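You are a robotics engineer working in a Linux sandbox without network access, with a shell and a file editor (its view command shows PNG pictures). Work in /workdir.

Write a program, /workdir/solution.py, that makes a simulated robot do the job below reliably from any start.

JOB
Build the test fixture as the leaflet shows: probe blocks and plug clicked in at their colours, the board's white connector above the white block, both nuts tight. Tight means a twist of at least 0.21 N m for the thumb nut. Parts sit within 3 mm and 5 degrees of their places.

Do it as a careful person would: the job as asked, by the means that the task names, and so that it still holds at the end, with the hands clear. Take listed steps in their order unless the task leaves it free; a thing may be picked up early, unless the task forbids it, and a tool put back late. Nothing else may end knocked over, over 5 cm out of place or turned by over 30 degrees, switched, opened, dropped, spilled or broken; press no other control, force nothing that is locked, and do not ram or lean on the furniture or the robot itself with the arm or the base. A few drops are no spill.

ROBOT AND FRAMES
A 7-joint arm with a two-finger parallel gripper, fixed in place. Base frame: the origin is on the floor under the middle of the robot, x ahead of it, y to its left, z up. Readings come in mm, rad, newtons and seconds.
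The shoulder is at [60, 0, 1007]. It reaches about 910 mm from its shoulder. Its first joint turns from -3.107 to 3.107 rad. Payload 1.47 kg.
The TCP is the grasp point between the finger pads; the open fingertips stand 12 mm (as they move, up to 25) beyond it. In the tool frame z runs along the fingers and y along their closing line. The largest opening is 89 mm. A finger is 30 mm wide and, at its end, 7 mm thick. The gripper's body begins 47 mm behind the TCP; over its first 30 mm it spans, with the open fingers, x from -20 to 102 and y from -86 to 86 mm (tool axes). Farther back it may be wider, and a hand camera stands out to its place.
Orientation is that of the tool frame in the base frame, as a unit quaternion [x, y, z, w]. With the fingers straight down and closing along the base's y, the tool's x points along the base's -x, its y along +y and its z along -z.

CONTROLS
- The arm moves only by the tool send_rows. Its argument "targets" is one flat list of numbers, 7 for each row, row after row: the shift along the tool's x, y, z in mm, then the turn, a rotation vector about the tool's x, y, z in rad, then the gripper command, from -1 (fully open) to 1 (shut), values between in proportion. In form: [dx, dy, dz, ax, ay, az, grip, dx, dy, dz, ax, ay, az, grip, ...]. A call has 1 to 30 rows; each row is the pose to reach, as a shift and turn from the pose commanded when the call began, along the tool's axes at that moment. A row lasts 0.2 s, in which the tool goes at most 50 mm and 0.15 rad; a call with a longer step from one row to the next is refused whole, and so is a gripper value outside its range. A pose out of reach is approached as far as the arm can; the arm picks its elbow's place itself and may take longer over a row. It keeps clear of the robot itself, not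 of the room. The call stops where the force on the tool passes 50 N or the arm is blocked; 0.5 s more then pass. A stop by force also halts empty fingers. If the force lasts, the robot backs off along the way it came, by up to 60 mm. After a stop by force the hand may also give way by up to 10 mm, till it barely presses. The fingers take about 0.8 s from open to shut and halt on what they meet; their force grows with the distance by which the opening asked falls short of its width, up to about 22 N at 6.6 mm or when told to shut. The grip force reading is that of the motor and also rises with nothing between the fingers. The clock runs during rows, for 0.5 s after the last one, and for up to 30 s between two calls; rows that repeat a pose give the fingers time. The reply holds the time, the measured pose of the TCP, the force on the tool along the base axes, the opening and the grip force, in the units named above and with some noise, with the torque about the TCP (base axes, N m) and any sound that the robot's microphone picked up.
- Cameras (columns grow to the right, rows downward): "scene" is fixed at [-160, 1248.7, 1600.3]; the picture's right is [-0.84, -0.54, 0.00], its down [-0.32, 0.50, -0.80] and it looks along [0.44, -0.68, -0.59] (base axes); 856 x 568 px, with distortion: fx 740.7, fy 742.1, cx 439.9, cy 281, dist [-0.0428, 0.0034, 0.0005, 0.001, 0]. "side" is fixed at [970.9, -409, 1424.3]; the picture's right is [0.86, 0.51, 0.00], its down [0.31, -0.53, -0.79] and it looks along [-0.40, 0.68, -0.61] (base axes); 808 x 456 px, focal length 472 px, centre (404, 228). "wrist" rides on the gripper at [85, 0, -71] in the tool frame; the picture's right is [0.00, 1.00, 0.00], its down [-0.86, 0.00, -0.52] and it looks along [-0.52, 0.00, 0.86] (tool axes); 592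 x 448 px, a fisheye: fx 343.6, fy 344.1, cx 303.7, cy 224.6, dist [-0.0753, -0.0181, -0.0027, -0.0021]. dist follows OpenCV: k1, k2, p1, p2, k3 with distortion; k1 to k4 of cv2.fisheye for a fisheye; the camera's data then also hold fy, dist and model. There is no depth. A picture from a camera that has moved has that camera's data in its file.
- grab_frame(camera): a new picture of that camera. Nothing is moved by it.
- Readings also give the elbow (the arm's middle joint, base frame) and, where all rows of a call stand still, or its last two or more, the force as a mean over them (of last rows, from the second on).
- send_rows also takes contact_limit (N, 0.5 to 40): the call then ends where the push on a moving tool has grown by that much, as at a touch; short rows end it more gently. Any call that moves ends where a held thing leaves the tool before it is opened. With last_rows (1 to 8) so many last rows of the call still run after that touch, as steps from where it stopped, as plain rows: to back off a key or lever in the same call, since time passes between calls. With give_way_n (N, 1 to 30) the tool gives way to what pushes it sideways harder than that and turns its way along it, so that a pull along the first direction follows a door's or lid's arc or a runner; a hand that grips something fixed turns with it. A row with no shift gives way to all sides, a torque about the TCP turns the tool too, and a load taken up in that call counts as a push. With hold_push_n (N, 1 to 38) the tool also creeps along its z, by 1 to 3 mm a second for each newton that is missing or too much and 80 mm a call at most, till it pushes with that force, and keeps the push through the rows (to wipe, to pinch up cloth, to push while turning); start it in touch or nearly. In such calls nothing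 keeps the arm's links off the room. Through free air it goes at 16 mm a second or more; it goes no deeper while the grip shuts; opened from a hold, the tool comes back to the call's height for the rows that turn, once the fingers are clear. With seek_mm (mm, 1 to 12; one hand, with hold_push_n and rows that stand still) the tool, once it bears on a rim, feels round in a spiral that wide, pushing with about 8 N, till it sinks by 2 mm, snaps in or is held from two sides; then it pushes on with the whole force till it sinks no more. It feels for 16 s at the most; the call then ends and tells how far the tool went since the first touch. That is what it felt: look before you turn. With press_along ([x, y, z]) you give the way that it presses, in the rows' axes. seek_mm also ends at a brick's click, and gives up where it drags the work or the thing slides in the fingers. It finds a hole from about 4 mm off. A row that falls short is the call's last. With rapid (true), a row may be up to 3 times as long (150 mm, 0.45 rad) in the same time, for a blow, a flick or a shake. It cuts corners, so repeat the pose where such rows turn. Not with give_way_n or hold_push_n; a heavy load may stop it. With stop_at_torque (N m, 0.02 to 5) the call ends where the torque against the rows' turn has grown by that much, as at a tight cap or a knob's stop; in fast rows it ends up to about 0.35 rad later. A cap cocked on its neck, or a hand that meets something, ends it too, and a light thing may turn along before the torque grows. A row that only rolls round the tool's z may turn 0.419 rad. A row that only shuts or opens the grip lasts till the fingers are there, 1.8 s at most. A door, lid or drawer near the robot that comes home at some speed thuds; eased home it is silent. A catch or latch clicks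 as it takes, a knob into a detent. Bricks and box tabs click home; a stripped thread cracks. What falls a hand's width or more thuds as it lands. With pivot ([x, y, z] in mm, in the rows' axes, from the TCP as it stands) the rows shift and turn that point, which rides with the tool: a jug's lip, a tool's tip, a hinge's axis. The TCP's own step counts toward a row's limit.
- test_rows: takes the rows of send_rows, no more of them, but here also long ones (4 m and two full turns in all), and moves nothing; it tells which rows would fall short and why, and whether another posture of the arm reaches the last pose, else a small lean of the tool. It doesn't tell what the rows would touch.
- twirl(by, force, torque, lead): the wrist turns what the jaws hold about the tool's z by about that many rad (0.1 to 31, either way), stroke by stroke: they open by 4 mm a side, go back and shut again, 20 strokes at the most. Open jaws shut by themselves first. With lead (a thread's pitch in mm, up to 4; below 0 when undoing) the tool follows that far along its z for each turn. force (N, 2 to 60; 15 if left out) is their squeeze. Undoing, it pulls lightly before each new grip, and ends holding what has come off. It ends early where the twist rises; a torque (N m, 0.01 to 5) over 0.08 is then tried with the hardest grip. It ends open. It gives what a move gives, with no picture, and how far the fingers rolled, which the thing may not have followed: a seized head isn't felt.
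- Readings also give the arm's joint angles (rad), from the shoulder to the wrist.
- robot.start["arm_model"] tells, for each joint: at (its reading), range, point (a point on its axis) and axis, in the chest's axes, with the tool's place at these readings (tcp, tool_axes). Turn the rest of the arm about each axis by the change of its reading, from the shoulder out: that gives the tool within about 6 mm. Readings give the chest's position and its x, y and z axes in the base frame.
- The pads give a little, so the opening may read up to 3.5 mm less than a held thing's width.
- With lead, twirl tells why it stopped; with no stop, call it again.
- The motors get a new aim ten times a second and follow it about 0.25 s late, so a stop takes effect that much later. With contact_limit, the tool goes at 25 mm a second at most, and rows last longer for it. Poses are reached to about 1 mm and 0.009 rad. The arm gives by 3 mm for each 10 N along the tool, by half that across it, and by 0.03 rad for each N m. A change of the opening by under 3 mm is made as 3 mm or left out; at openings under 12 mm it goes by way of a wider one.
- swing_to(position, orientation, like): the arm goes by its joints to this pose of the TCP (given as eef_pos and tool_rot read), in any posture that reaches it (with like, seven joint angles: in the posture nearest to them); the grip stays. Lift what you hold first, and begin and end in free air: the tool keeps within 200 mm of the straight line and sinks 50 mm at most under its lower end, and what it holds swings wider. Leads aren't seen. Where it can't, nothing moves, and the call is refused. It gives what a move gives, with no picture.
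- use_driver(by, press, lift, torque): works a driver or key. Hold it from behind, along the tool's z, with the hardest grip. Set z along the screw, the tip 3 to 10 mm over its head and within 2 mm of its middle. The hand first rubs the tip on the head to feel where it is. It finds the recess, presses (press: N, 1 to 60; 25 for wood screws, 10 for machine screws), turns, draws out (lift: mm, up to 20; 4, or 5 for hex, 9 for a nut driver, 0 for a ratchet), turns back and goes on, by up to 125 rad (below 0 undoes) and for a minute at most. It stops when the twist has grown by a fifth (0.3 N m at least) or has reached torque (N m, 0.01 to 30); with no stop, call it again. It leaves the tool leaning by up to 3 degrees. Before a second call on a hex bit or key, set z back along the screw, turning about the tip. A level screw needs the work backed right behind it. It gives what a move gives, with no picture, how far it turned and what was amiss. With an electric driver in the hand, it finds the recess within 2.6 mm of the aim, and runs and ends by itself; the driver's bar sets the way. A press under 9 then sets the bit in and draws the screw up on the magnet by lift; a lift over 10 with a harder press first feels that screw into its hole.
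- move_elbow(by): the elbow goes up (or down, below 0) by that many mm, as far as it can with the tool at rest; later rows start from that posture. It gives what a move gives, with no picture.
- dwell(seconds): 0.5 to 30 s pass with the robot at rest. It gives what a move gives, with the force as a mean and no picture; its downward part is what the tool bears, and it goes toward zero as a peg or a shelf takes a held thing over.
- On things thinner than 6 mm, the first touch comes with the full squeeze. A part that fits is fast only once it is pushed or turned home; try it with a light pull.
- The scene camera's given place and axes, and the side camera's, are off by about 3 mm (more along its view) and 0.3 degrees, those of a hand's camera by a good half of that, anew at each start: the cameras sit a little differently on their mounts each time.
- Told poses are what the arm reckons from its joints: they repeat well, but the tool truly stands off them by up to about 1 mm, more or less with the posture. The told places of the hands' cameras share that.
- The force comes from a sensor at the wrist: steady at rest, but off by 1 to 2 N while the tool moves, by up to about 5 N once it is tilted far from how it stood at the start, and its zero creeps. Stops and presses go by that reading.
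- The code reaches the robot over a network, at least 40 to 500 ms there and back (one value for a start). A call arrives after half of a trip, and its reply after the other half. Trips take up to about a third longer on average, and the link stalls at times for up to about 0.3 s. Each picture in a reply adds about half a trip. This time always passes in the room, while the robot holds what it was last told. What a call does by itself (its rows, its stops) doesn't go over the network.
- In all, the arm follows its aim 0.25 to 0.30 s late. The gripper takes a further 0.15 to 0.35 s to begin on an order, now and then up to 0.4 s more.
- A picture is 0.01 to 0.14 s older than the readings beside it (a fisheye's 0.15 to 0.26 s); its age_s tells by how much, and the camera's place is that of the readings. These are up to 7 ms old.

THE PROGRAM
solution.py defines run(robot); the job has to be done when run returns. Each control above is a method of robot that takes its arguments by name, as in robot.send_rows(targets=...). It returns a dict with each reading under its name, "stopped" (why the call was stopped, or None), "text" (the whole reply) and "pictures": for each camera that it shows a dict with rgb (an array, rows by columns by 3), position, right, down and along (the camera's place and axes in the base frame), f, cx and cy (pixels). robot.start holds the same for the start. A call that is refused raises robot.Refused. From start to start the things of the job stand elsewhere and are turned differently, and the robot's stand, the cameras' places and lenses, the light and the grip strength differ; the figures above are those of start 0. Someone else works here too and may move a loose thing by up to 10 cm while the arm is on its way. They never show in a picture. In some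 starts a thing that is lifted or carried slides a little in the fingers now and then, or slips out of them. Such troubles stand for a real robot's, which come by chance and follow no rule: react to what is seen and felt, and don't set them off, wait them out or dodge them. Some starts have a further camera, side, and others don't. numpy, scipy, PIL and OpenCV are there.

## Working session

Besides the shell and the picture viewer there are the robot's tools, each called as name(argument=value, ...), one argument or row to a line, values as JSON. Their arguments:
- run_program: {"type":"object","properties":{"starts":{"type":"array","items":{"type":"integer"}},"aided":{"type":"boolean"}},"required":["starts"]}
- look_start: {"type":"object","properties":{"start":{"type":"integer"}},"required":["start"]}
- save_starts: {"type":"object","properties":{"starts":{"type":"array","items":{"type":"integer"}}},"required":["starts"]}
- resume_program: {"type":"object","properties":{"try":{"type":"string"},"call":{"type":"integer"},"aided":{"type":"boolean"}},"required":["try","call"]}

Start 0 reads:
time_s: 0.0
eef_pos: [462.9, -9.9, 1021.5]
tool_rot: [-0.001, 1.0, 0.0, 0.0]
force: [0.0, 0.0, 0.0]
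ft_torque: [0.0, 0.0, 0.0]
width: 88.8
gripper_force: 0.1
joint angles: [1.459, 1.063, -2.073, 2.065, 0.885, 1.712, 2.351]
elbow: [133.0, 237.0, 1171.0]
chest position: [-0.1, -0.2, 1006.9]
chest axes: [[1.0, 0.0002, 0.0], [-0.0002, 1.0, 0.0], [0.0, 0.0, 1.0]]
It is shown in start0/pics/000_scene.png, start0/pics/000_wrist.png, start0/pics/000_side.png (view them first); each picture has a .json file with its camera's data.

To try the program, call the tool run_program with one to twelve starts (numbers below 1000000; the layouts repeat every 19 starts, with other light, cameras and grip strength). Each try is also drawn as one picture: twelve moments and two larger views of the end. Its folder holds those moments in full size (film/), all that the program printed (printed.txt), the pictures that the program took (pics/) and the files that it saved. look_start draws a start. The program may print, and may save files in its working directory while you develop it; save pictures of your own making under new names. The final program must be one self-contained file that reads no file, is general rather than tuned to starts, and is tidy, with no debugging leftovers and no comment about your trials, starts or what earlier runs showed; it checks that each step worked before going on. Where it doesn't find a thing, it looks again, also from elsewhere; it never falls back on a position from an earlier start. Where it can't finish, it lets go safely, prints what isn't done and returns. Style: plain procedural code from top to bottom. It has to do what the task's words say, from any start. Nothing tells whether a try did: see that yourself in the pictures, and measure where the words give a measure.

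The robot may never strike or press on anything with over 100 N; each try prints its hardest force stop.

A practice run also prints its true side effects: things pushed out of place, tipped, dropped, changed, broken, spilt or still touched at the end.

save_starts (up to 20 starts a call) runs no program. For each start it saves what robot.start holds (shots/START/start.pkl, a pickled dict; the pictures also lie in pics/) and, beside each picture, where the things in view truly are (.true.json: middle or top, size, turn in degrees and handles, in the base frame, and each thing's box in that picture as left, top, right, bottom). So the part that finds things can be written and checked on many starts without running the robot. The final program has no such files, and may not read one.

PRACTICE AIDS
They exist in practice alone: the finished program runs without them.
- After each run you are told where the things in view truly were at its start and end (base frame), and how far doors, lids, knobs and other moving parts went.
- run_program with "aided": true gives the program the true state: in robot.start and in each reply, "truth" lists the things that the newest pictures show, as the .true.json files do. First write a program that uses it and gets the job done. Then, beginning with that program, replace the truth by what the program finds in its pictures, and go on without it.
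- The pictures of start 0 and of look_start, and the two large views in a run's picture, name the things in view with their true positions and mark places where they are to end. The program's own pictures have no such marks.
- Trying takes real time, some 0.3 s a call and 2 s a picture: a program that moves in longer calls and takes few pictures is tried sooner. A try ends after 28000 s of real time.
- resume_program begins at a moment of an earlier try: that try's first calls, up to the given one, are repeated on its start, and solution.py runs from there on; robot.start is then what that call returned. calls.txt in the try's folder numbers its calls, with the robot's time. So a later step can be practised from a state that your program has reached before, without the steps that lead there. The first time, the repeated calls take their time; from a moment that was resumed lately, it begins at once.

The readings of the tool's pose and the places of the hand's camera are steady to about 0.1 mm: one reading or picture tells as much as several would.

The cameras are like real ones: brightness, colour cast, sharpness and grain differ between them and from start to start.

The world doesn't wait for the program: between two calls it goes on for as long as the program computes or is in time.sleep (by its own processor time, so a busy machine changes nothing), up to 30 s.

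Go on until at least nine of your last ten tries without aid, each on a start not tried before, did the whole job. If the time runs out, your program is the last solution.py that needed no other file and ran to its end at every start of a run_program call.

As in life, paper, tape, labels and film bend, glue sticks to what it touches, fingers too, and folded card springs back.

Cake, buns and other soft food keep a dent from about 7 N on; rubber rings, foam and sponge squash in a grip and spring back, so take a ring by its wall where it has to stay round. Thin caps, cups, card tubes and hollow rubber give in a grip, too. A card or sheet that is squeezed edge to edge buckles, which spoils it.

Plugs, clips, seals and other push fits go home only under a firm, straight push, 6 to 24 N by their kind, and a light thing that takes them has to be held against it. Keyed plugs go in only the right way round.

```bash
cd /workdir; ls -laR . | head -100; cat start0/pics/*.json; nproc; free -g; python3 -V; python3 -c "import cv2, scipy, numpy; print(cv2.__version__, scipy.__version__, numpy.__version__)"
```

```text
.:
total 16
drwxr-xr-x  4 agent agent 4096 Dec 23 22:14 .
drwxr-xr-x 22 root  root  4096 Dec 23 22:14 ..
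drwxr-xr-x  2 agent agent 4096 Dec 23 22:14 pics
drwxr-xr-x  3 agent agent 4096 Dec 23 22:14 start0

./pics:
total 8
drwxr-xr-x 2 agent agent 4096 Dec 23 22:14 .
drwxr-xr-x 4 agent agent 4096 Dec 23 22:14 ..

./start0:
total 12
drwxr-xr-x 3 agent agent 4096 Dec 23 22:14 .
drwxr-xr-x 4 agent agent 4096 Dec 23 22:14 ..
drwxr-xr-x 2 agent agent 4096 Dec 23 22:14 pics

./start0/pics:
total 1496
drwxr-xr-x 2 agent agent   4096 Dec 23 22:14 .
drwxr-xr-x 3 agent agent   4096 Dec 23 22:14 ..
-rw-r--r-- 1 agent agent    273 Jan  1  1970 000_scene.json
-rw-r--r-- 1 agent agent 619031 Jan  1  1970 000_scene.png
-rw-r--r-- 1 agent agent    194 Jan  1  1970 000_side.json
-rw-r--r-- 1 agent agent 550411 Jan  1  1970 000_side.png
-rw-r--r-- 1 agent agent    269 Jan  1  1970 000_wrist.json
-rw-r--r-- 1 agent agent 334970 Jan  1  1970 000_wrist.png
{"position": [-160.0, 1248.7, 1600.3], "right": [-0.8394, -0.5435, 0.0], "down": [-0.3231, 0.499, -0.8041], "along": [0.437, -0.675, -0.5945], "f": 740.7, "cx": 439.9, "cy": 281.0, "fy": 742.1, "dist": [-0.0428, 0.0034, 0.0005, 0.001, 0], "model": "radial", "age_s": 0.109}{"position": [970.9, -409.0, 1424.3], "right": [0.8608, 0.509, 0.0], "down": [0.3105, -0.5252, -0.7923], "along": [-0.4033, 0.682, -0.6101], "f": 472.1, "cx": 404.0, "cy": 228.0, "age_s": 0.092}{"position": [376.9, -9.7, 1091.6], "right": [-0.0013, 1.0, 0.0012], "down": [0.856, 0.0005, 0.5171], "along": [0.5171, 0.0017, -0.856], "f": 343.6, "cx": 303.7, "cy": 224.6, "fy": 344.1, "dist": [-0.0753, -0.0181, -0.0027, -0.0021], "model": "fisheye", "age_s": 0.244}2
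               total        used        free      shared  buff/cache   available
Mem:               3           0           3           0           0           3
Swap:              0           0           0
Python 3.13.15
4.12.0 1.16.1 2.3.5
```

View /workdir/start0/pics/000_scene.png

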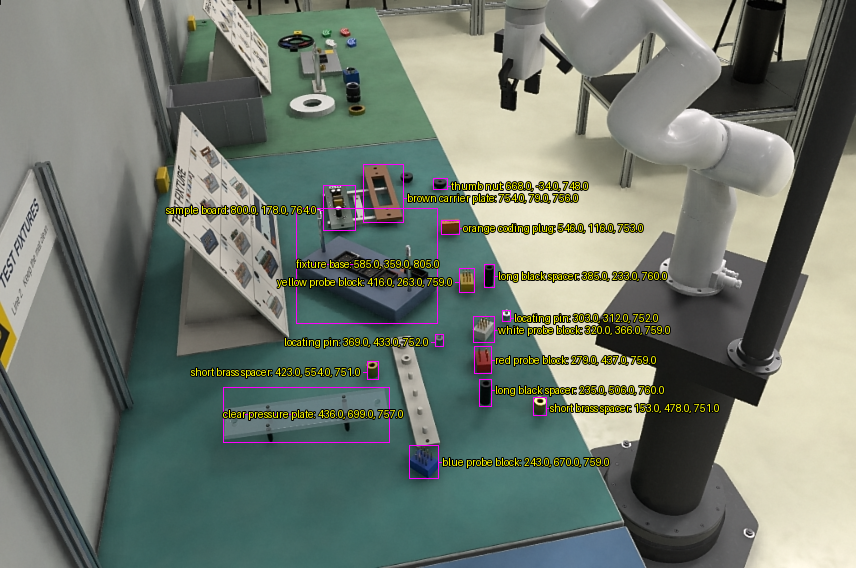

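View /workdir/start0/pics/000_wrist.png

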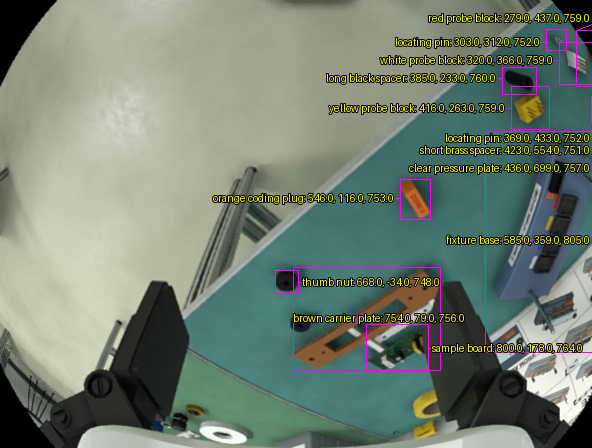

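View /workdir/start0/pics/000_side.png

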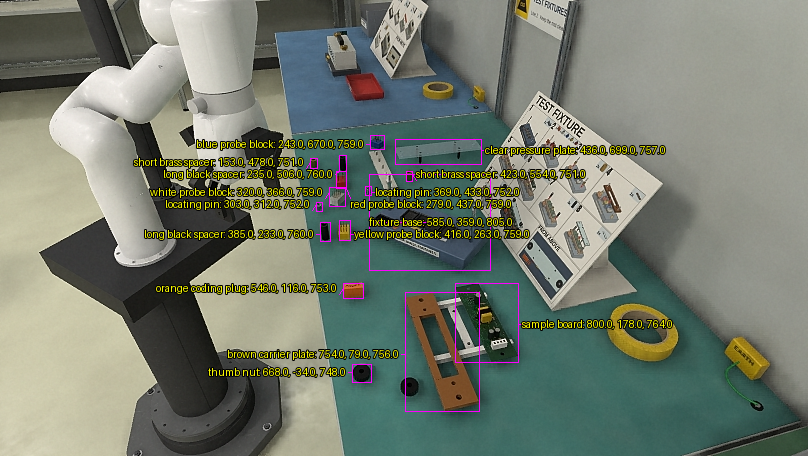

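save_starts(
  starts=[0,1,2,3,4,5,6,7,8,9,10,11,12,13,14,15,16,17,18],
)

```text
shots/0: start.pkl, pics/000_scene.true.json, pics/000_wrist.true.json, pics/000_side.true.json
shots/1: start.pkl, pics/000_scene.true.json, pics/000_wrist.true.json, pics/000_side.true.json
shots/2: start.pkl, pics/000_scene.true.json, pics/000_wrist.true.json, pics/000_side.true.json
shots/3: start.pkl, pics/000_scene.true.json, pics/000_wrist.true.json, pics/000_side.true.json
shots/4: start.pkl, pics/000_scene.true.json, pics/000_wrist.true.json, pics/000_side.true.json
shots/5: start.pkl, pics/000_scene.true.json, pics/000_wrist.true.json, pics/000_side.true.json
shots/6: start.pkl, pics/000_scene.true.json, pics/000_wrist.true.json, pics/000_side.true.json
shots/7: start.pkl, pics/000_scene.true.json, pics/000_wrist.true.json, pics/000_side.true.json
shots/8: start.pkl, pics/000_scene.true.json, pics/000_wrist.true.json, pics/000_side.true.json
shots/9: start.pkl, pics/000_scene.true.json, pics/000_wrist.true.json, pics/000_side.true.json
shots/10: start.pkl, pics/000_scene.true.json, pics/000_wrist.true.json, pics/000_side.true.json
shots/11: start.pkl, pics/000_scene.true.json, pics/000_wrist.true.json, pics/000_side.true.json
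shots/12: start.pkl, pics/000_scene.true.json, pics/000_wrist.true.json, pics/000_side.true.json
shots/13: start.pkl, pics/000_scene.true.json, pics/000_wrist.true.json, pics/000_side.true.json
shots/14: start.pkl, pics/000_scene.true.json, pics/000_wrist.true.json, pics/000_side.true.json
shots/15: start.pkl, pics/000_scene.true.json, pics/000_wrist.true.json, pics/000_side.true.json
shots/16: start.pkl, pics/000_scene.true.json, pics/000_wrist.true.json, pics/000_side.true.json
shots/17: start.pkl, pics/000_scene.true.json, pics/000_wrist.true.json, pics/000_side.true.json
shots/18: start.pkl, pics/000_scene.true.json, pics/000_wrist.true.json, pics/000_side.true.json
```

```bash
cd /workdir; ls shots/0 shots/0/pics; cat shots/0/pics/000_scene.true.json; echo; python3 -c "
import pickle
d=pickle.load(open('shots/0/start.pkl','rb'))
for k,v in d.items():
    if k=='pictures':
        for c,p in v.items(): print(c,{a:(b if a!='rgb' else b.shape) for a,b in p.items()})
    else: print(k,v)
"
```

```text
shots/0:
pics
start.pkl

shots/0/pics:
000_scene.json
000_scene.png
000_scene.true.json
000_side.json
000_side.png
000_side.true.json
000_wrist.json
000_wrist.png
000_wrist.true.json
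{"time_s": 0.0, "things": [{"name": "fixture base", "centre": [585.0, 359.0, 805.0], "size": [250.0, 124.0, 130.0], "yaw": -3.0, "tilt": 0, "foot_top_z": [740.0, 870.0], "box": [296, 208, 437, 323]}, {"name": "brown carrier plate", "centre": [754.0, 79.0, 756.0], "size": [244.0, 56.0, 8.0], "yaw": -45.0, "tilt": 0, "foot_top_z": [752.0, 760.0], "box": [363, 164, 403, 222]}, {"name": "sample board", "centre": [800.0, 178.0, 764.0], "size": [184.0, 50.0, 24.0], "yaw": -45.0, "tilt": 0, "foot_top_z": [752.0, 776.0], "box": [323, 185, 355, 230]}, {"name": "clear pressure plate", "centre": [436.0, 699.0, 757.0], "size": [244.0, 56.0, 34.0], "yaw": -136.0, "tilt": 0, "foot_top_z": [740.0, 774.0], "box": [223, 387, 389, 442]}, {"name": "short brass spacer", "centre": [423.0, 554.0, 751.0], "size": [18.0, 18.0, 22.0], "yaw": 25.0, "tilt": 0, "foot_top_z": [740.0, 762.0], "box": [367, 361, 378, 379]}, {"name": "long black spacer", "centre": [235.0, 506.0, 760.0], "size": [18.0, 18.0, 40.0], "yaw": 98.0, "tilt": 0, "foot_top_z": [740.0, 780.0], "box": [479, 379, 491, 406]}, {"name": "locating pin", "centre": [369.0, 433.0, 752.0], "size": [14.0, 14.0, 25.0], "yaw": -165.0, "tilt": 0, "foot_top_z": [740.0, 765.0], "box": [435, 334, 443, 346]}, {"name": "short brass spacer", "centre": [153.0, 478.0, 751.0], "size": [18.0, 18.0, 22.0], "yaw": 83.0, "tilt": 0, "foot_top_z": [740.0, 762.0], "box": [533, 397, 546, 415]}, {"name": "long black spacer", "centre": [385.0, 233.0, 760.0], "size": [18.0, 18.0, 40.0], "yaw": -157.0, "tilt": 0, "foot_top_z": [740.0, 780.0], "box": [484, 264, 494, 287]}, {"name": "locating pin", "centre": [303.0, 312.0, 752.0], "size": [14.0, 14.0, 25.0], "yaw": -114.0, "tilt": 0, "foot_top_z": [740.0, 765.0], "box": [502, 310, 510, 321]}, {"name": "red probe block",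 "centre": [279.0, 437.0, 759.0], "size": [24.0, 34.0, 38.0], "yaw": -142.0, "tilt": 0, "foot_top_z": [740.0, 778.0], "box": [474, 346, 491, 373]}, {"name": "yellow probe block", "centre": [416.0, 263.0, 759.0], "size": [24.0, 34.0, 38.0], "yaw": -144.0, "tilt": 0, "foot_top_z": [740.0, 778.0], "box": [459, 268, 474, 292]}, {"name": "blue probe block", "centre": [243.0, 670.0, 759.0], "size": [24.0, 34.0, 38.0], "yaw": -94.0, "tilt": 0, "foot_top_z": [740.0, 778.0], "box": [409, 445, 438, 478]}, {"name": "white probe block", "centre": [320.0, 366.0, 759.0], "size": [24.0, 34.0, 38.0], "yaw": 4.0, "tilt": 0, "foot_top_z": [740.0, 778.0], "box": [473, 316, 494, 342]}, {"name": "orange coding plug", "centre": [546.0, 116.0, 753.0], "size": [38.0, 14.0, 26.0], "yaw": 38.0, "tilt": 0, "foot_top_z": [740.0, 766.0], "box": [441, 220, 459, 234]}, {"name": "thumb nut", "centre": [668.0, -34.0, 748.0], "size": [30.0, 30.0, 16.0], "yaw": -138.0, "tilt": 0, "foot_top_z": [740.0, 756.0], "box": [433, 178, 447, 189]}]}
stopped None
text time_s: 0.0
eef_pos: [462.9, -9.9, 1021.5]
tool_rot: [-0.001, 1.0, 0.0, 0.0]
force: [0.0, 0.0, 0.0]
ft_torque: [0.0, 0.0, 0.0]
width: 88.8
gripper_force: 0.1
joint angles: [1.459, 1.063, -2.073, 2.065, 0.885, 1.712, 2.351]
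elbow: [133.0, 237.0, 1171.0]
chest position: [-0.1, -0.2, 1006.9]
chest axes: [[1.0, 0.0002, 0.0], [-0.0002, 1.0, 0.0], [0.0, 0.0, 1.0]]
time_s 0.0
eef_pos [462.9, -9.9, 1021.5]
tool_rot [-0.001, 1.0, 0.0, 0.0]
force [0.0, 0.0, 0.0]
ft_torque [0.0, 0.0, 0.0]
width 88.8
gripper_force 0.1
joint angles [1.459, 1.063, -2.073, 2.065, 0.885, 1.712, 2.351]
elbow [133.0, 237.0, 1171.0]
chest position [-0.1, -0.2, 1006.9]
chest axes [[1.0, 0.0002, 0.0], [-0.0002, 1.0, 0.0], [0.0, 0.0, 1.0]]
scene {'position': array([-160. , 1248.7, 1600.3]), 'right': array([-0.8394, -0.5435,  0.    ]), 'down': array([-0.3231,  0.499 , -0.8041]), 'along': array([ 0.437 , -0.675 , -0.5945]), 'f': 740.7, 'cx': 439.9, 'cy': 281.0, 'fy': 742.1, 'dist': array([-0.0428,  0.0034,  0.0005,  0.001 ,  0.    ]), 'model': 'radial', 'age_s': 0.109, 'rgb': (568, 856, 3)}
wrist {'position': array([ 376.9,   -9.7, 1091.6]), 'right': array([-0.0013,  1.    ,  0.0012]), 'down': array([8.560e-01, 5.000e-04, 5.171e-01]), 'along': array([ 0.5171,  0.0017, -0.856 ]), 'f': 343.6, 'cx': 303.7, 'cy': 224.6, 'fy': 344.1, 'dist': array([-0.0753, -0.0181, -0.0027, -0.0021]), 'model': 'fisheye', 'age_s': 0.244, 'rgb': (448, 592, 3)}
side {'position': array([ 970.9, -409. , 1424.3]), 'right': array([0.8608, 0.509 , 0.    ]), 'down': array([ 0.3105, -0.5252, -0.7923]), 'along': array([-0.4033,  0.682 , -0.6101]), 'f': 472.1, 'cx': 404.0, 'cy': 228.0, 'age_s': 0.092, 'rgb': (456, 808, 3)}
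arm_model {'at': [1.45979, 1.0636, -2.07415, 2.06455, 0.88401, 1.71304, 2.35166], 'range': [[-3.05433, 3.05433], [-2.02458, 2.05949], [-3.05433, 3.05433], [-0.05236, 3.15905], [-3.05433, 3.05433], [-1.65806, 3.10669], [-3.05433, 3.05433]], 'point': [[60.0, 0.0, 0.0], [60.0, 0.0, 0.0], [88.4, 254.5, 142.3], [132.7, 237.2, 164.5], [409.4, 43.9, 261.4], [409.4, 43.9, 261.4], [462.9, -10.0, 164.4]], 'axis': [[0.0, 0.0, 1.0], [-0.9938, 0.1108, 0.0], [0.0969, 0.8687, 0.4857], [0.5266, 0.3694, -0.7657], [0.6978, -0.7022, 0.1411], [0.7093, 0.7049, -0.0002], [-0.0005, 0.0003, -1.0]], 'slides': [False, False, False, False, False, False, False], 'tcp': [462.8, -10.0, 14.6], 'tool_axes': [[-1.0, -0.0014, 0.0005], [-0.0014, 1.0, 0.0003], [-0.0005, 0.0003, -1.0]]}
```

```bash
cd /workdir; mkdir -p tmp; python3 -c "
import json,glob,pickle
for s in range(19):
    T={}
    th=[]
    for c in ['scene','side','wrist']:
        try: d=json.load(open(f'shots/{s}/pics/000_{c}.true.json'))
        except Exception as e: continue
        for t in d['things']:
            if not any(t['name']==u['name'] and t['centre']==u['centre'] for u in th): th.append(t)
    st=pickle.load(open(f'shots/{s}/start.pkl','rb'))
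    print('==',s,st['eef_pos'],st['tool_rot'],st['chest position'],list(st['pictures']),st['pictures']['scene']['position'], st['pictures']['scene']['rgb'].shape)
    if s<4:
      for t in th: print('   ',t['name'],t['centre'],t['size'],t['yaw'],t['tilt'],[ (k,t[k]) for k in t if k not in('name','centre','size','yaw','tilt','foot_top_z','box')])
    else: print([ (t['centre'],t['size'],t['yaw']) for t in th if t['name']=='fixture base'],len(th),sorted(set(t['name'] for t in th)))
"
python3 -c "
from PIL import Image
for k in range(5):
    W=Image.new('RGB',(1712,1136))
    for i in range(4):
        s=k*4+i
        if s>18: break
        W.paste(Image.open(f'/workdir/shots/{s}/pics/000_scene.png'),((i%2)*856,(i//2)*568))
    W.save(f'/workdir/tmp/m{k}.png')
"
```

```text
== 0 [462.9, -9.9, 1021.5] [-0.001, 1.0, 0.0, 0.0] [-0.1, -0.2, 1006.9] ['scene', 'wrist', 'side'] [-160.  1248.7 1600.3] (568, 856, 3)
    fixture base [585.0, 359.0, 805.0] [250.0, 124.0, 130.0] -3.0 0 []
    brown carrier plate [754.0, 79.0, 756.0] [244.0, 56.0, 8.0] -45.0 0 []
    sample board [800.0, 178.0, 764.0] [184.0, 50.0, 24.0] -45.0 0 []
    clear pressure plate [436.0, 699.0, 757.0] [244.0, 56.0, 34.0] -136.0 0 []
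    short brass spacer [423.0, 554.0, 751.0] [18.0, 18.0, 22.0] 25.0 0 []
    long black spacer [235.0, 506.0, 760.0] [18.0, 18.0, 40.0] 98.0 0 []
    locating pin [369.0, 433.0, 752.0] [14.0, 14.0, 25.0] -165.0 0 []
    short brass spacer [153.0, 478.0, 751.0] [18.0, 18.0, 22.0] 83.0 0 []
    long black spacer [385.0, 233.0, 760.0] [18.0, 18.0, 40.0] -157.0 0 []
    locating pin [303.0, 312.0, 752.0] [14.0, 14.0, 25.0] -114.0 0 []
    red probe block [279.0, 437.0, 759.0] [24.0, 34.0, 38.0] -142.0 0 []
    yellow probe block [416.0, 263.0, 759.0] [24.0, 34.0, 38.0] -144.0 0 []
    blue probe block [243.0, 670.0, 759.0] [24.0, 34.0, 38.0] -94.0 0 []
    white probe block [320.0, 366.0, 759.0] [24.0, 34.0, 38.0] 4.0 0 []
    orange coding plug [546.0, 116.0, 753.0] [38.0, 14.0, 26.0] 38.0 0 []
    thumb nut [668.0, -34.0, 748.0] [30.0, 30.0, 16.0] -138.0 0 []
== 1 [419.5, 234.3, 1065.7] [0.0, 1.0, 0.0, 0.0] [0.1, -0.2, 1006.9] ['scene', 'wrist', 'side'] [-204.4  506.  1586.7] (568, 856, 3)
    fixture base [549.0, 269.0, 805.0] [250.0, 124.0, 130.0] -136.0 0 []
    brown carrier plate [682.0, -107.0, 744.0] [244.0, 56.0, 8.0] -35.0 0 []
    sample board [800.0, 36.0, 764.0] [184.0, 50.0, 24.0] -45.0 0 []
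    clear pressure plate [450.0, 589.0, 757.0] [244.0, 56.0, 34.0] -58.0 0 []
    short brass spacer [241.0, 580.0, 751.0] [18.0, 18.0, 22.0] 141.0 0 []
    long black spacer [133.0, 474.0, 760.0] [18.0, 18.0, 40.0] 122.0 0 []
    locating pin [676.0, 124.0, 752.0] [14.0, 14.0, 25.0] -57.0 0 []
    short brass spacer [193.0, 392.0, 751.0] [18.0, 18.0, 22.0] -102.0 0 []
    long black spacer [418.0, 274.0, 760.0] [18.0, 18.0, 40.0] -32.0 0 []
    locating pin [281.0, 303.0, 752.0] [14.0, 14.0, 25.0] 26.0 0 []
    red probe block [284.0, 371.0, 759.0] [24.0, 34.0, 38.0] 100.0 0 []
    yellow probe block [387.0, 192.0, 759.0] [24.0, 34.0, 38.0] -38.0 0 []
    blue probe block [247.0, 411.0, 759.0] [24.0, 34.0, 38.0] -12.0 0 []
    white probe block [352.0, 129.0, 759.0] [24.0, 34.0, 38.0] 0.0 0 []
    orange coding plug [611.0, 171.0, 753.0] [38.0, 14.0, 26.0] 144.0 0 []
    thumb nut [526.0, -14.0, 748.0] [30.0, 30.0, 16.0] 52.0 0 []
== 2 [431.4, 275.2, 1050.0] [0.0, 1.0, 0.0, 0.0] [-0.1, -0.0, 1006.9] ['scene', 'wrist', 'side'] [-291.7  434.9 1588.4] (568, 856, 3)
    fixture base [525.0, 343.0, 805.0] [250.0, 124.0, 130.0] 73.0 0 []
    brown carrier plate [665.0, 114.0, 756.0] [244.0, 56.0, 8.0] -45.0 0 []
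    sample board [757.0, 225.0, 758.0] [184.0, 50.0, 24.0] 34.0 8 []
    clear pressure plate [326.0, 633.0, 757.0] [244.0, 56.0, 34.0] -45.0 0 []
    short brass spacer [154.0, 596.0, 751.0] [18.0, 18.0, 22.0] 78.0 0 []
    long black spacer [427.0, 654.0, 760.0] [18.0, 18.0, 40.0] 41.0 0 []
    locating pin [307.0, 440.0, 752.0] [14.0, 14.0, 25.0] 102.0 0 []
    short brass spacer [230.0, 391.0, 751.0] [18.0, 18.0, 22.0] -71.0 0 []
    long black spacer [242.0, 280.0, 760.0] [18.0, 18.0, 40.0] 144.0 0 []
    locating pin [143.0, 637.0, 752.0] [14.0, 14.0, 25.0] -170.0 0 []
    red probe block [135.0, 427.0, 759.0] [24.0, 34.0, 38.0] -67.0 0 []
    yellow probe block [270.0, 338.0, 759.0] [24.0, 34.0, 38.0] 60.0 0 []
    blue probe block [96.0, 671.0, 759.0] [24.0, 34.0, 38.0] 102.0 0 []
    white probe block [354.0, 413.0, 759.0] [24.0, 34.0, 38.0] -33.0 0 []
    orange coding plug [440.0, 137.0, 753.0] [38.0, 14.0, 26.0] 123.0 0 []
    thumb nut [571.0, 13.0, 748.0] [30.0, 30.0, 16.0] -2.0 0 []
== 3 [450.5, -106.0, 1017.7] [0.0, 1.0, -0.001, 0.0] [0.0, -0.1, 1007.0] ['scene', 'wrist', 'side'] [ 169.   585.8 1392.9] (568, 856, 3)
    fixture base [473.0, -259.0, 805.0] [250.0, 124.0, 130.0] 97.0 0 []
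    brown carrier plate [436.0, -538.0, 756.0] [244.0, 56.0, 8.0] -93.0 0 []
    sample board [590.0, -550.0, 760.0] [184.0, 50.0, 24.0] -106.0 5 []
    clear pressure plate [613.0, 47.0, 757.0] [244.0, 56.0, 34.0] 82.0 0 []
    short brass spacer [445.0, 216.0, 751.0] [18.0, 18.0, 22.0] 31.0 0 []
    long black spacer [281.0, -248.0, 760.0] [18.0, 18.0, 40.0] -6.0 0 []
    locating pin [344.0, -366.0, 752.0] [14.0, 14.0, 25.0] 130.0 0 []
    short brass spacer [599.0, -161.0, 751.0] [18.0, 18.0, 22.0] -34.0 0 []
    long black spacer [492.0, 54.0, 766.0] [18.0, 18.0, 40.0] 169.0 0 []
    locating pin [511.0, 232.0, 752.0] [14.0, 14.0, 25.0] -158.0 0 []
    red probe block [415.0, -75.0, 759.0] [24.0, 34.0, 38.0] -27.0 0 []
    yellow probe block [345.0, -210.0, 759.0] [24.0, 34.0, 38.0] 71.0 0 []
    blue probe block [343.0, 129.0, 759.0] [24.0, 34.0, 38.0] 116.0 0 []
    white probe block [349.0, -47.0, 759.0] [24.0, 34.0, 38.0] 11.0 0 []
    orange coding plug [307.0, -478.0, 753.0] [38.0, 14.0, 26.0] 130.0 0 []
    thumb nut [363.0, -589.0, 748.0] [30.0, 30.0, 16.0] -89.0 0 []
== 4 [358.1, 106.1, 1052.9] [0.001, 1.0, 0.0, 0.0] [-0.1, -0.0, 1006.8] ['scene', 'wrist', 'side'] [ 744.6 -731.8 1439.9] (568, 856, 3)
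[([650.0, 69.0, 805.0], [250.0, 124.0, 130.0], 44.0)] 16 ['blue probe block', 'brown carrier plate', 'clear pressure plate', 'fixture base', 'locating pin', 'long black spacer', 'orange coding plug', 'red probe block', 'sample board', 'short brass spacer', 'thumb nut', 'white probe block', 'yellow probe block']
== 5 [449.6, -234.2, 1088.9] [0.0, 1.0, 0.0, 0.0] [0.1, 0.1, 1006.9] ['scene', 'wrist', 'side'] [  41.8  475.1 1573.5] (568, 856, 3)
[([506.0, -100.0, 805.0], [250.0, 124.0, 130.0], -90.0)] 16 ['blue probe block', 'brown carrier plate', 'clear pressure plate', 'fixture base', 'locating pin', 'long black spacer', 'orange coding plug', 'red probe block', 'sample board', 'short brass spacer', 'thumb nut', 'white probe block', 'yellow probe block']
== 6 [283.4, 323.6, 1034.4] [0.0, 1.0, 0.0, 0.0] [0.2, -0.3, 1007.1] ['scene', 'wrist', 'side'] [ 255.2 -987.4 1787. ] (568, 856, 3)
[([506.0, -100.0, 805.0], [250.0, 124.0, 130.0], -90.0)] 16 ['blue probe block', 'brown carrier plate', 'clear pressure plate', 'fixture base', 'locating pin', 'long black spacer', 'orange coding plug', 'red probe block', 'sample board', 'short brass spacer', 'thumb nut', 'white probe block', 'yellow probe block']
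== 7 [379.9, 137.6, 1097.9] [0.0, 1.0, 0.0, 0.0] [0.1, -0.1, 1007.1] ['scene', 'wrist', 'side'] [1002.2   56.7 1432.1] (568, 856, 3)
[([300.0, 506.0, 805.0], [250.0, 124.0, 130.0], 0.0)] 16 ['blue probe block', 'brown carrier plate', 'clear pressure plate', 'fixture base', 'locating pin', 'long black spacer', 'orange coding plug', 'red probe block', 'sample board', 'short brass spacer', 'thumb nut', 'white probe block', 'yellow probe block']
== 8 [391.4, -13.4, 1054.8] [0.0, 1.0, 0.0, 0.0] [0.1, -0.1, 1007.0] ['scene', 'wrist', 'side'] [  -69.1 -1051.3  1777.8] (568, 856, 3)
[([456.0, -135.0, 805.0], [250.0, 124.0, 130.0], 124.0)] 16 ['blue probe block', 'brown carrier plate', 'clear pressure plate', 'fixture base', 'locating pin', 'long black spacer', 'orange coding plug', 'red probe block', 'sample board', 'short brass spacer', 'thumb nut', 'white probe block', 'yellow probe block']
== 9 [393.7, 360.7, 1084.1] [0.001, 1.0, -0.001, 0.0] [-0.1, -0.3, 1007.1] ['scene', 'wrist', 'side'] [-462.2  677.3 1886.4] (568, 856, 3)
[([570.0, 358.0, 805.0], [250.0, 124.0, 130.0], -45.0)] 16 ['blue probe block', 'brown carrier plate', 'clear pressure plate', 'fixture base', 'locating pin', 'long black spacer', 'orange coding plug', 'red probe block', 'sample board', 'short brass spacer', 'thumb nut', 'white probe block', 'yellow probe block']
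== 10 [439.1, -18.3, 1094.7] [0.0, 1.0, 0.001, 0.0] [-0.0, 0.1, 1007.0] ['scene', 'wrist', 'side'] [  -7.9  557.2 1939.1] (568, 856, 3)
[([478.0, -228.0, 805.0], [250.0, 124.0, 130.0], 145.0)] 16 ['blue probe block', 'brown carrier plate', 'clear pressure plate', 'fixture base', 'locating pin', 'long black spacer', 'orange coding plug', 'red probe block', 'sample board', 'short brass spacer', 'thumb nut', 'white probe block', 'yellow probe block']
== 11 [381.4, 90.0, 1098.3] [0.001, 1.0, 0.001, 0.0] [0.2, 0.2, 1007.1] ['scene', 'wrist', 'side'] [-111.7  351.3 1650.6] (568, 856, 3)
[([498.0, 190.0, 805.0], [250.0, 124.0, 130.0], 36.0)] 16 ['blue probe block', 'brown carrier plate', 'clear pressure plate', 'fixture base', 'locating pin', 'long black spacer', 'orange coding plug', 'red probe block', 'sample board', 'short brass spacer', 'thumb nut', 'white probe block', 'yellow probe block']
== 12 [377.9, 267.3, 1080.5] [0.0, 1.0, 0.001, 0.001] [0.0, -0.0, 1007.0] ['scene', 'wrist', 'side'] [-100.6  624.5 1686.3] (568, 856, 3)
[([506.0, 429.0, 805.0], [250.0, 124.0, 130.0], -54.0)] 16 ['blue probe block', 'brown carrier plate', 'clear pressure plate', 'fixture base', 'locating pin', 'long black spacer', 'orange coding plug', 'red probe block', 'sample board', 'short brass spacer', 'thumb nut', 'white probe block', 'yellow probe block']
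== 13 [405.7, 101.7, 1072.3] [0.0, 1.0, 0.0, 0.0] [0.0, -0.1, 1007.2] ['scene', 'wrist', 'side'] [ -73.2  410.1 1519.5] (568, 856, 3)
[([467.0, -203.0, 805.0], [250.0, 124.0, 130.0], -27.0)] 16 ['blue probe block', 'brown carrier plate', 'clear pressure plate', 'fixture base', 'locating pin', 'long black spacer', 'orange coding plug', 'red probe block', 'sample board', 'short brass spacer', 'thumb nut', 'white probe block', 'yellow probe block']
== 14 [461.1, -45.1, 1089.9] [0.0, 1.0, 0.0, 0.0] [0.1, 0.0, 1007.2] ['scene', 'wrist', 'side'] [-147.6 -814.5 1448.6] (568, 856, 3)
[([447.0, -221.0, 805.0], [250.0, 124.0, 130.0], -176.0)] 16 ['blue probe block', 'brown carrier plate', 'clear pressure plate', 'fixture base', 'locating pin', 'long black spacer', 'orange coding plug', 'red probe block', 'sample board', 'short brass spacer', 'thumb nut', 'white probe block', 'yellow probe block']
== 15 [-6.8, 464.4, 1056.1] [0.0, 1.0, 0.0, 0.0] [-0.2, 0.0, 1007.0] ['scene', 'wrist', 'side'] [ 445.8 -526.9 2056. ] (568, 856, 3)
[([478.0, 386.0, 805.0], [250.0, 124.0, 130.0], 19.0)] 16 ['blue probe block', 'brown carrier plate', 'clear pressure plate', 'fixture base', 'locating pin', 'long black spacer', 'orange coding plug', 'red probe block', 'sample board', 'short brass spacer', 'thumb nut', 'white probe block', 'yellow probe block']
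== 16 [424.7, 184.1, 1035.8] [0.0, 1.0, -0.001, 0.001] [0.1, -0.0, 1006.8] ['scene', 'wrist', 'side'] [-258.8  742.7 1375.3] (568, 856, 3)
[([501.0, 337.0, 805.0], [250.0, 124.0, 130.0], 149.0)] 16 ['blue probe block', 'brown carrier plate', 'clear pressure plate', 'fixture base', 'locating pin', 'long black spacer', 'orange coding plug', 'red probe block', 'sample board', 'short brass spacer', 'thumb nut', 'white probe block', 'yellow probe block']
== 17 [303.1, 247.4, 1007.7] [0.0, 1.0, 0.0, 0.0] [0.1, -0.1, 1007.1] ['scene', 'wrist', 'side'] [-572.8  503.2 1788.9] (568, 856, 3)
[([529.0, 219.0, 805.0], [250.0, 124.0, 130.0], -138.0)] 16 ['blue probe block', 'brown carrier plate', 'clear pressure plate', 'fixture base', 'locating pin', 'long black spacer', 'orange coding plug', 'red probe block', 'sample board', 'short brass spacer', 'thumb nut', 'white probe block', 'yellow probe block']
== 18 [257.8, -249.5, 1008.3] [0.0, 1.0, 0.0, 0.0] [-0.1, 0.0, 1006.8] ['scene', 'wrist', 'side'] [ 236.   518.9 1694.7] (568, 856, 3)
[([387.0, -141.0, 805.0], [250.0, 124.0, 130.0], 8.0)] 16 ['blue probe block', 'brown carrier plate', 'clear pressure plate', 'fixture base', 'locating pin', 'long black spacer', 'orange coding plug', 'red probe block', 'sample board', 'short brass spacer', 'thumb nut', 'white probe block', 'yellow probe block']
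```

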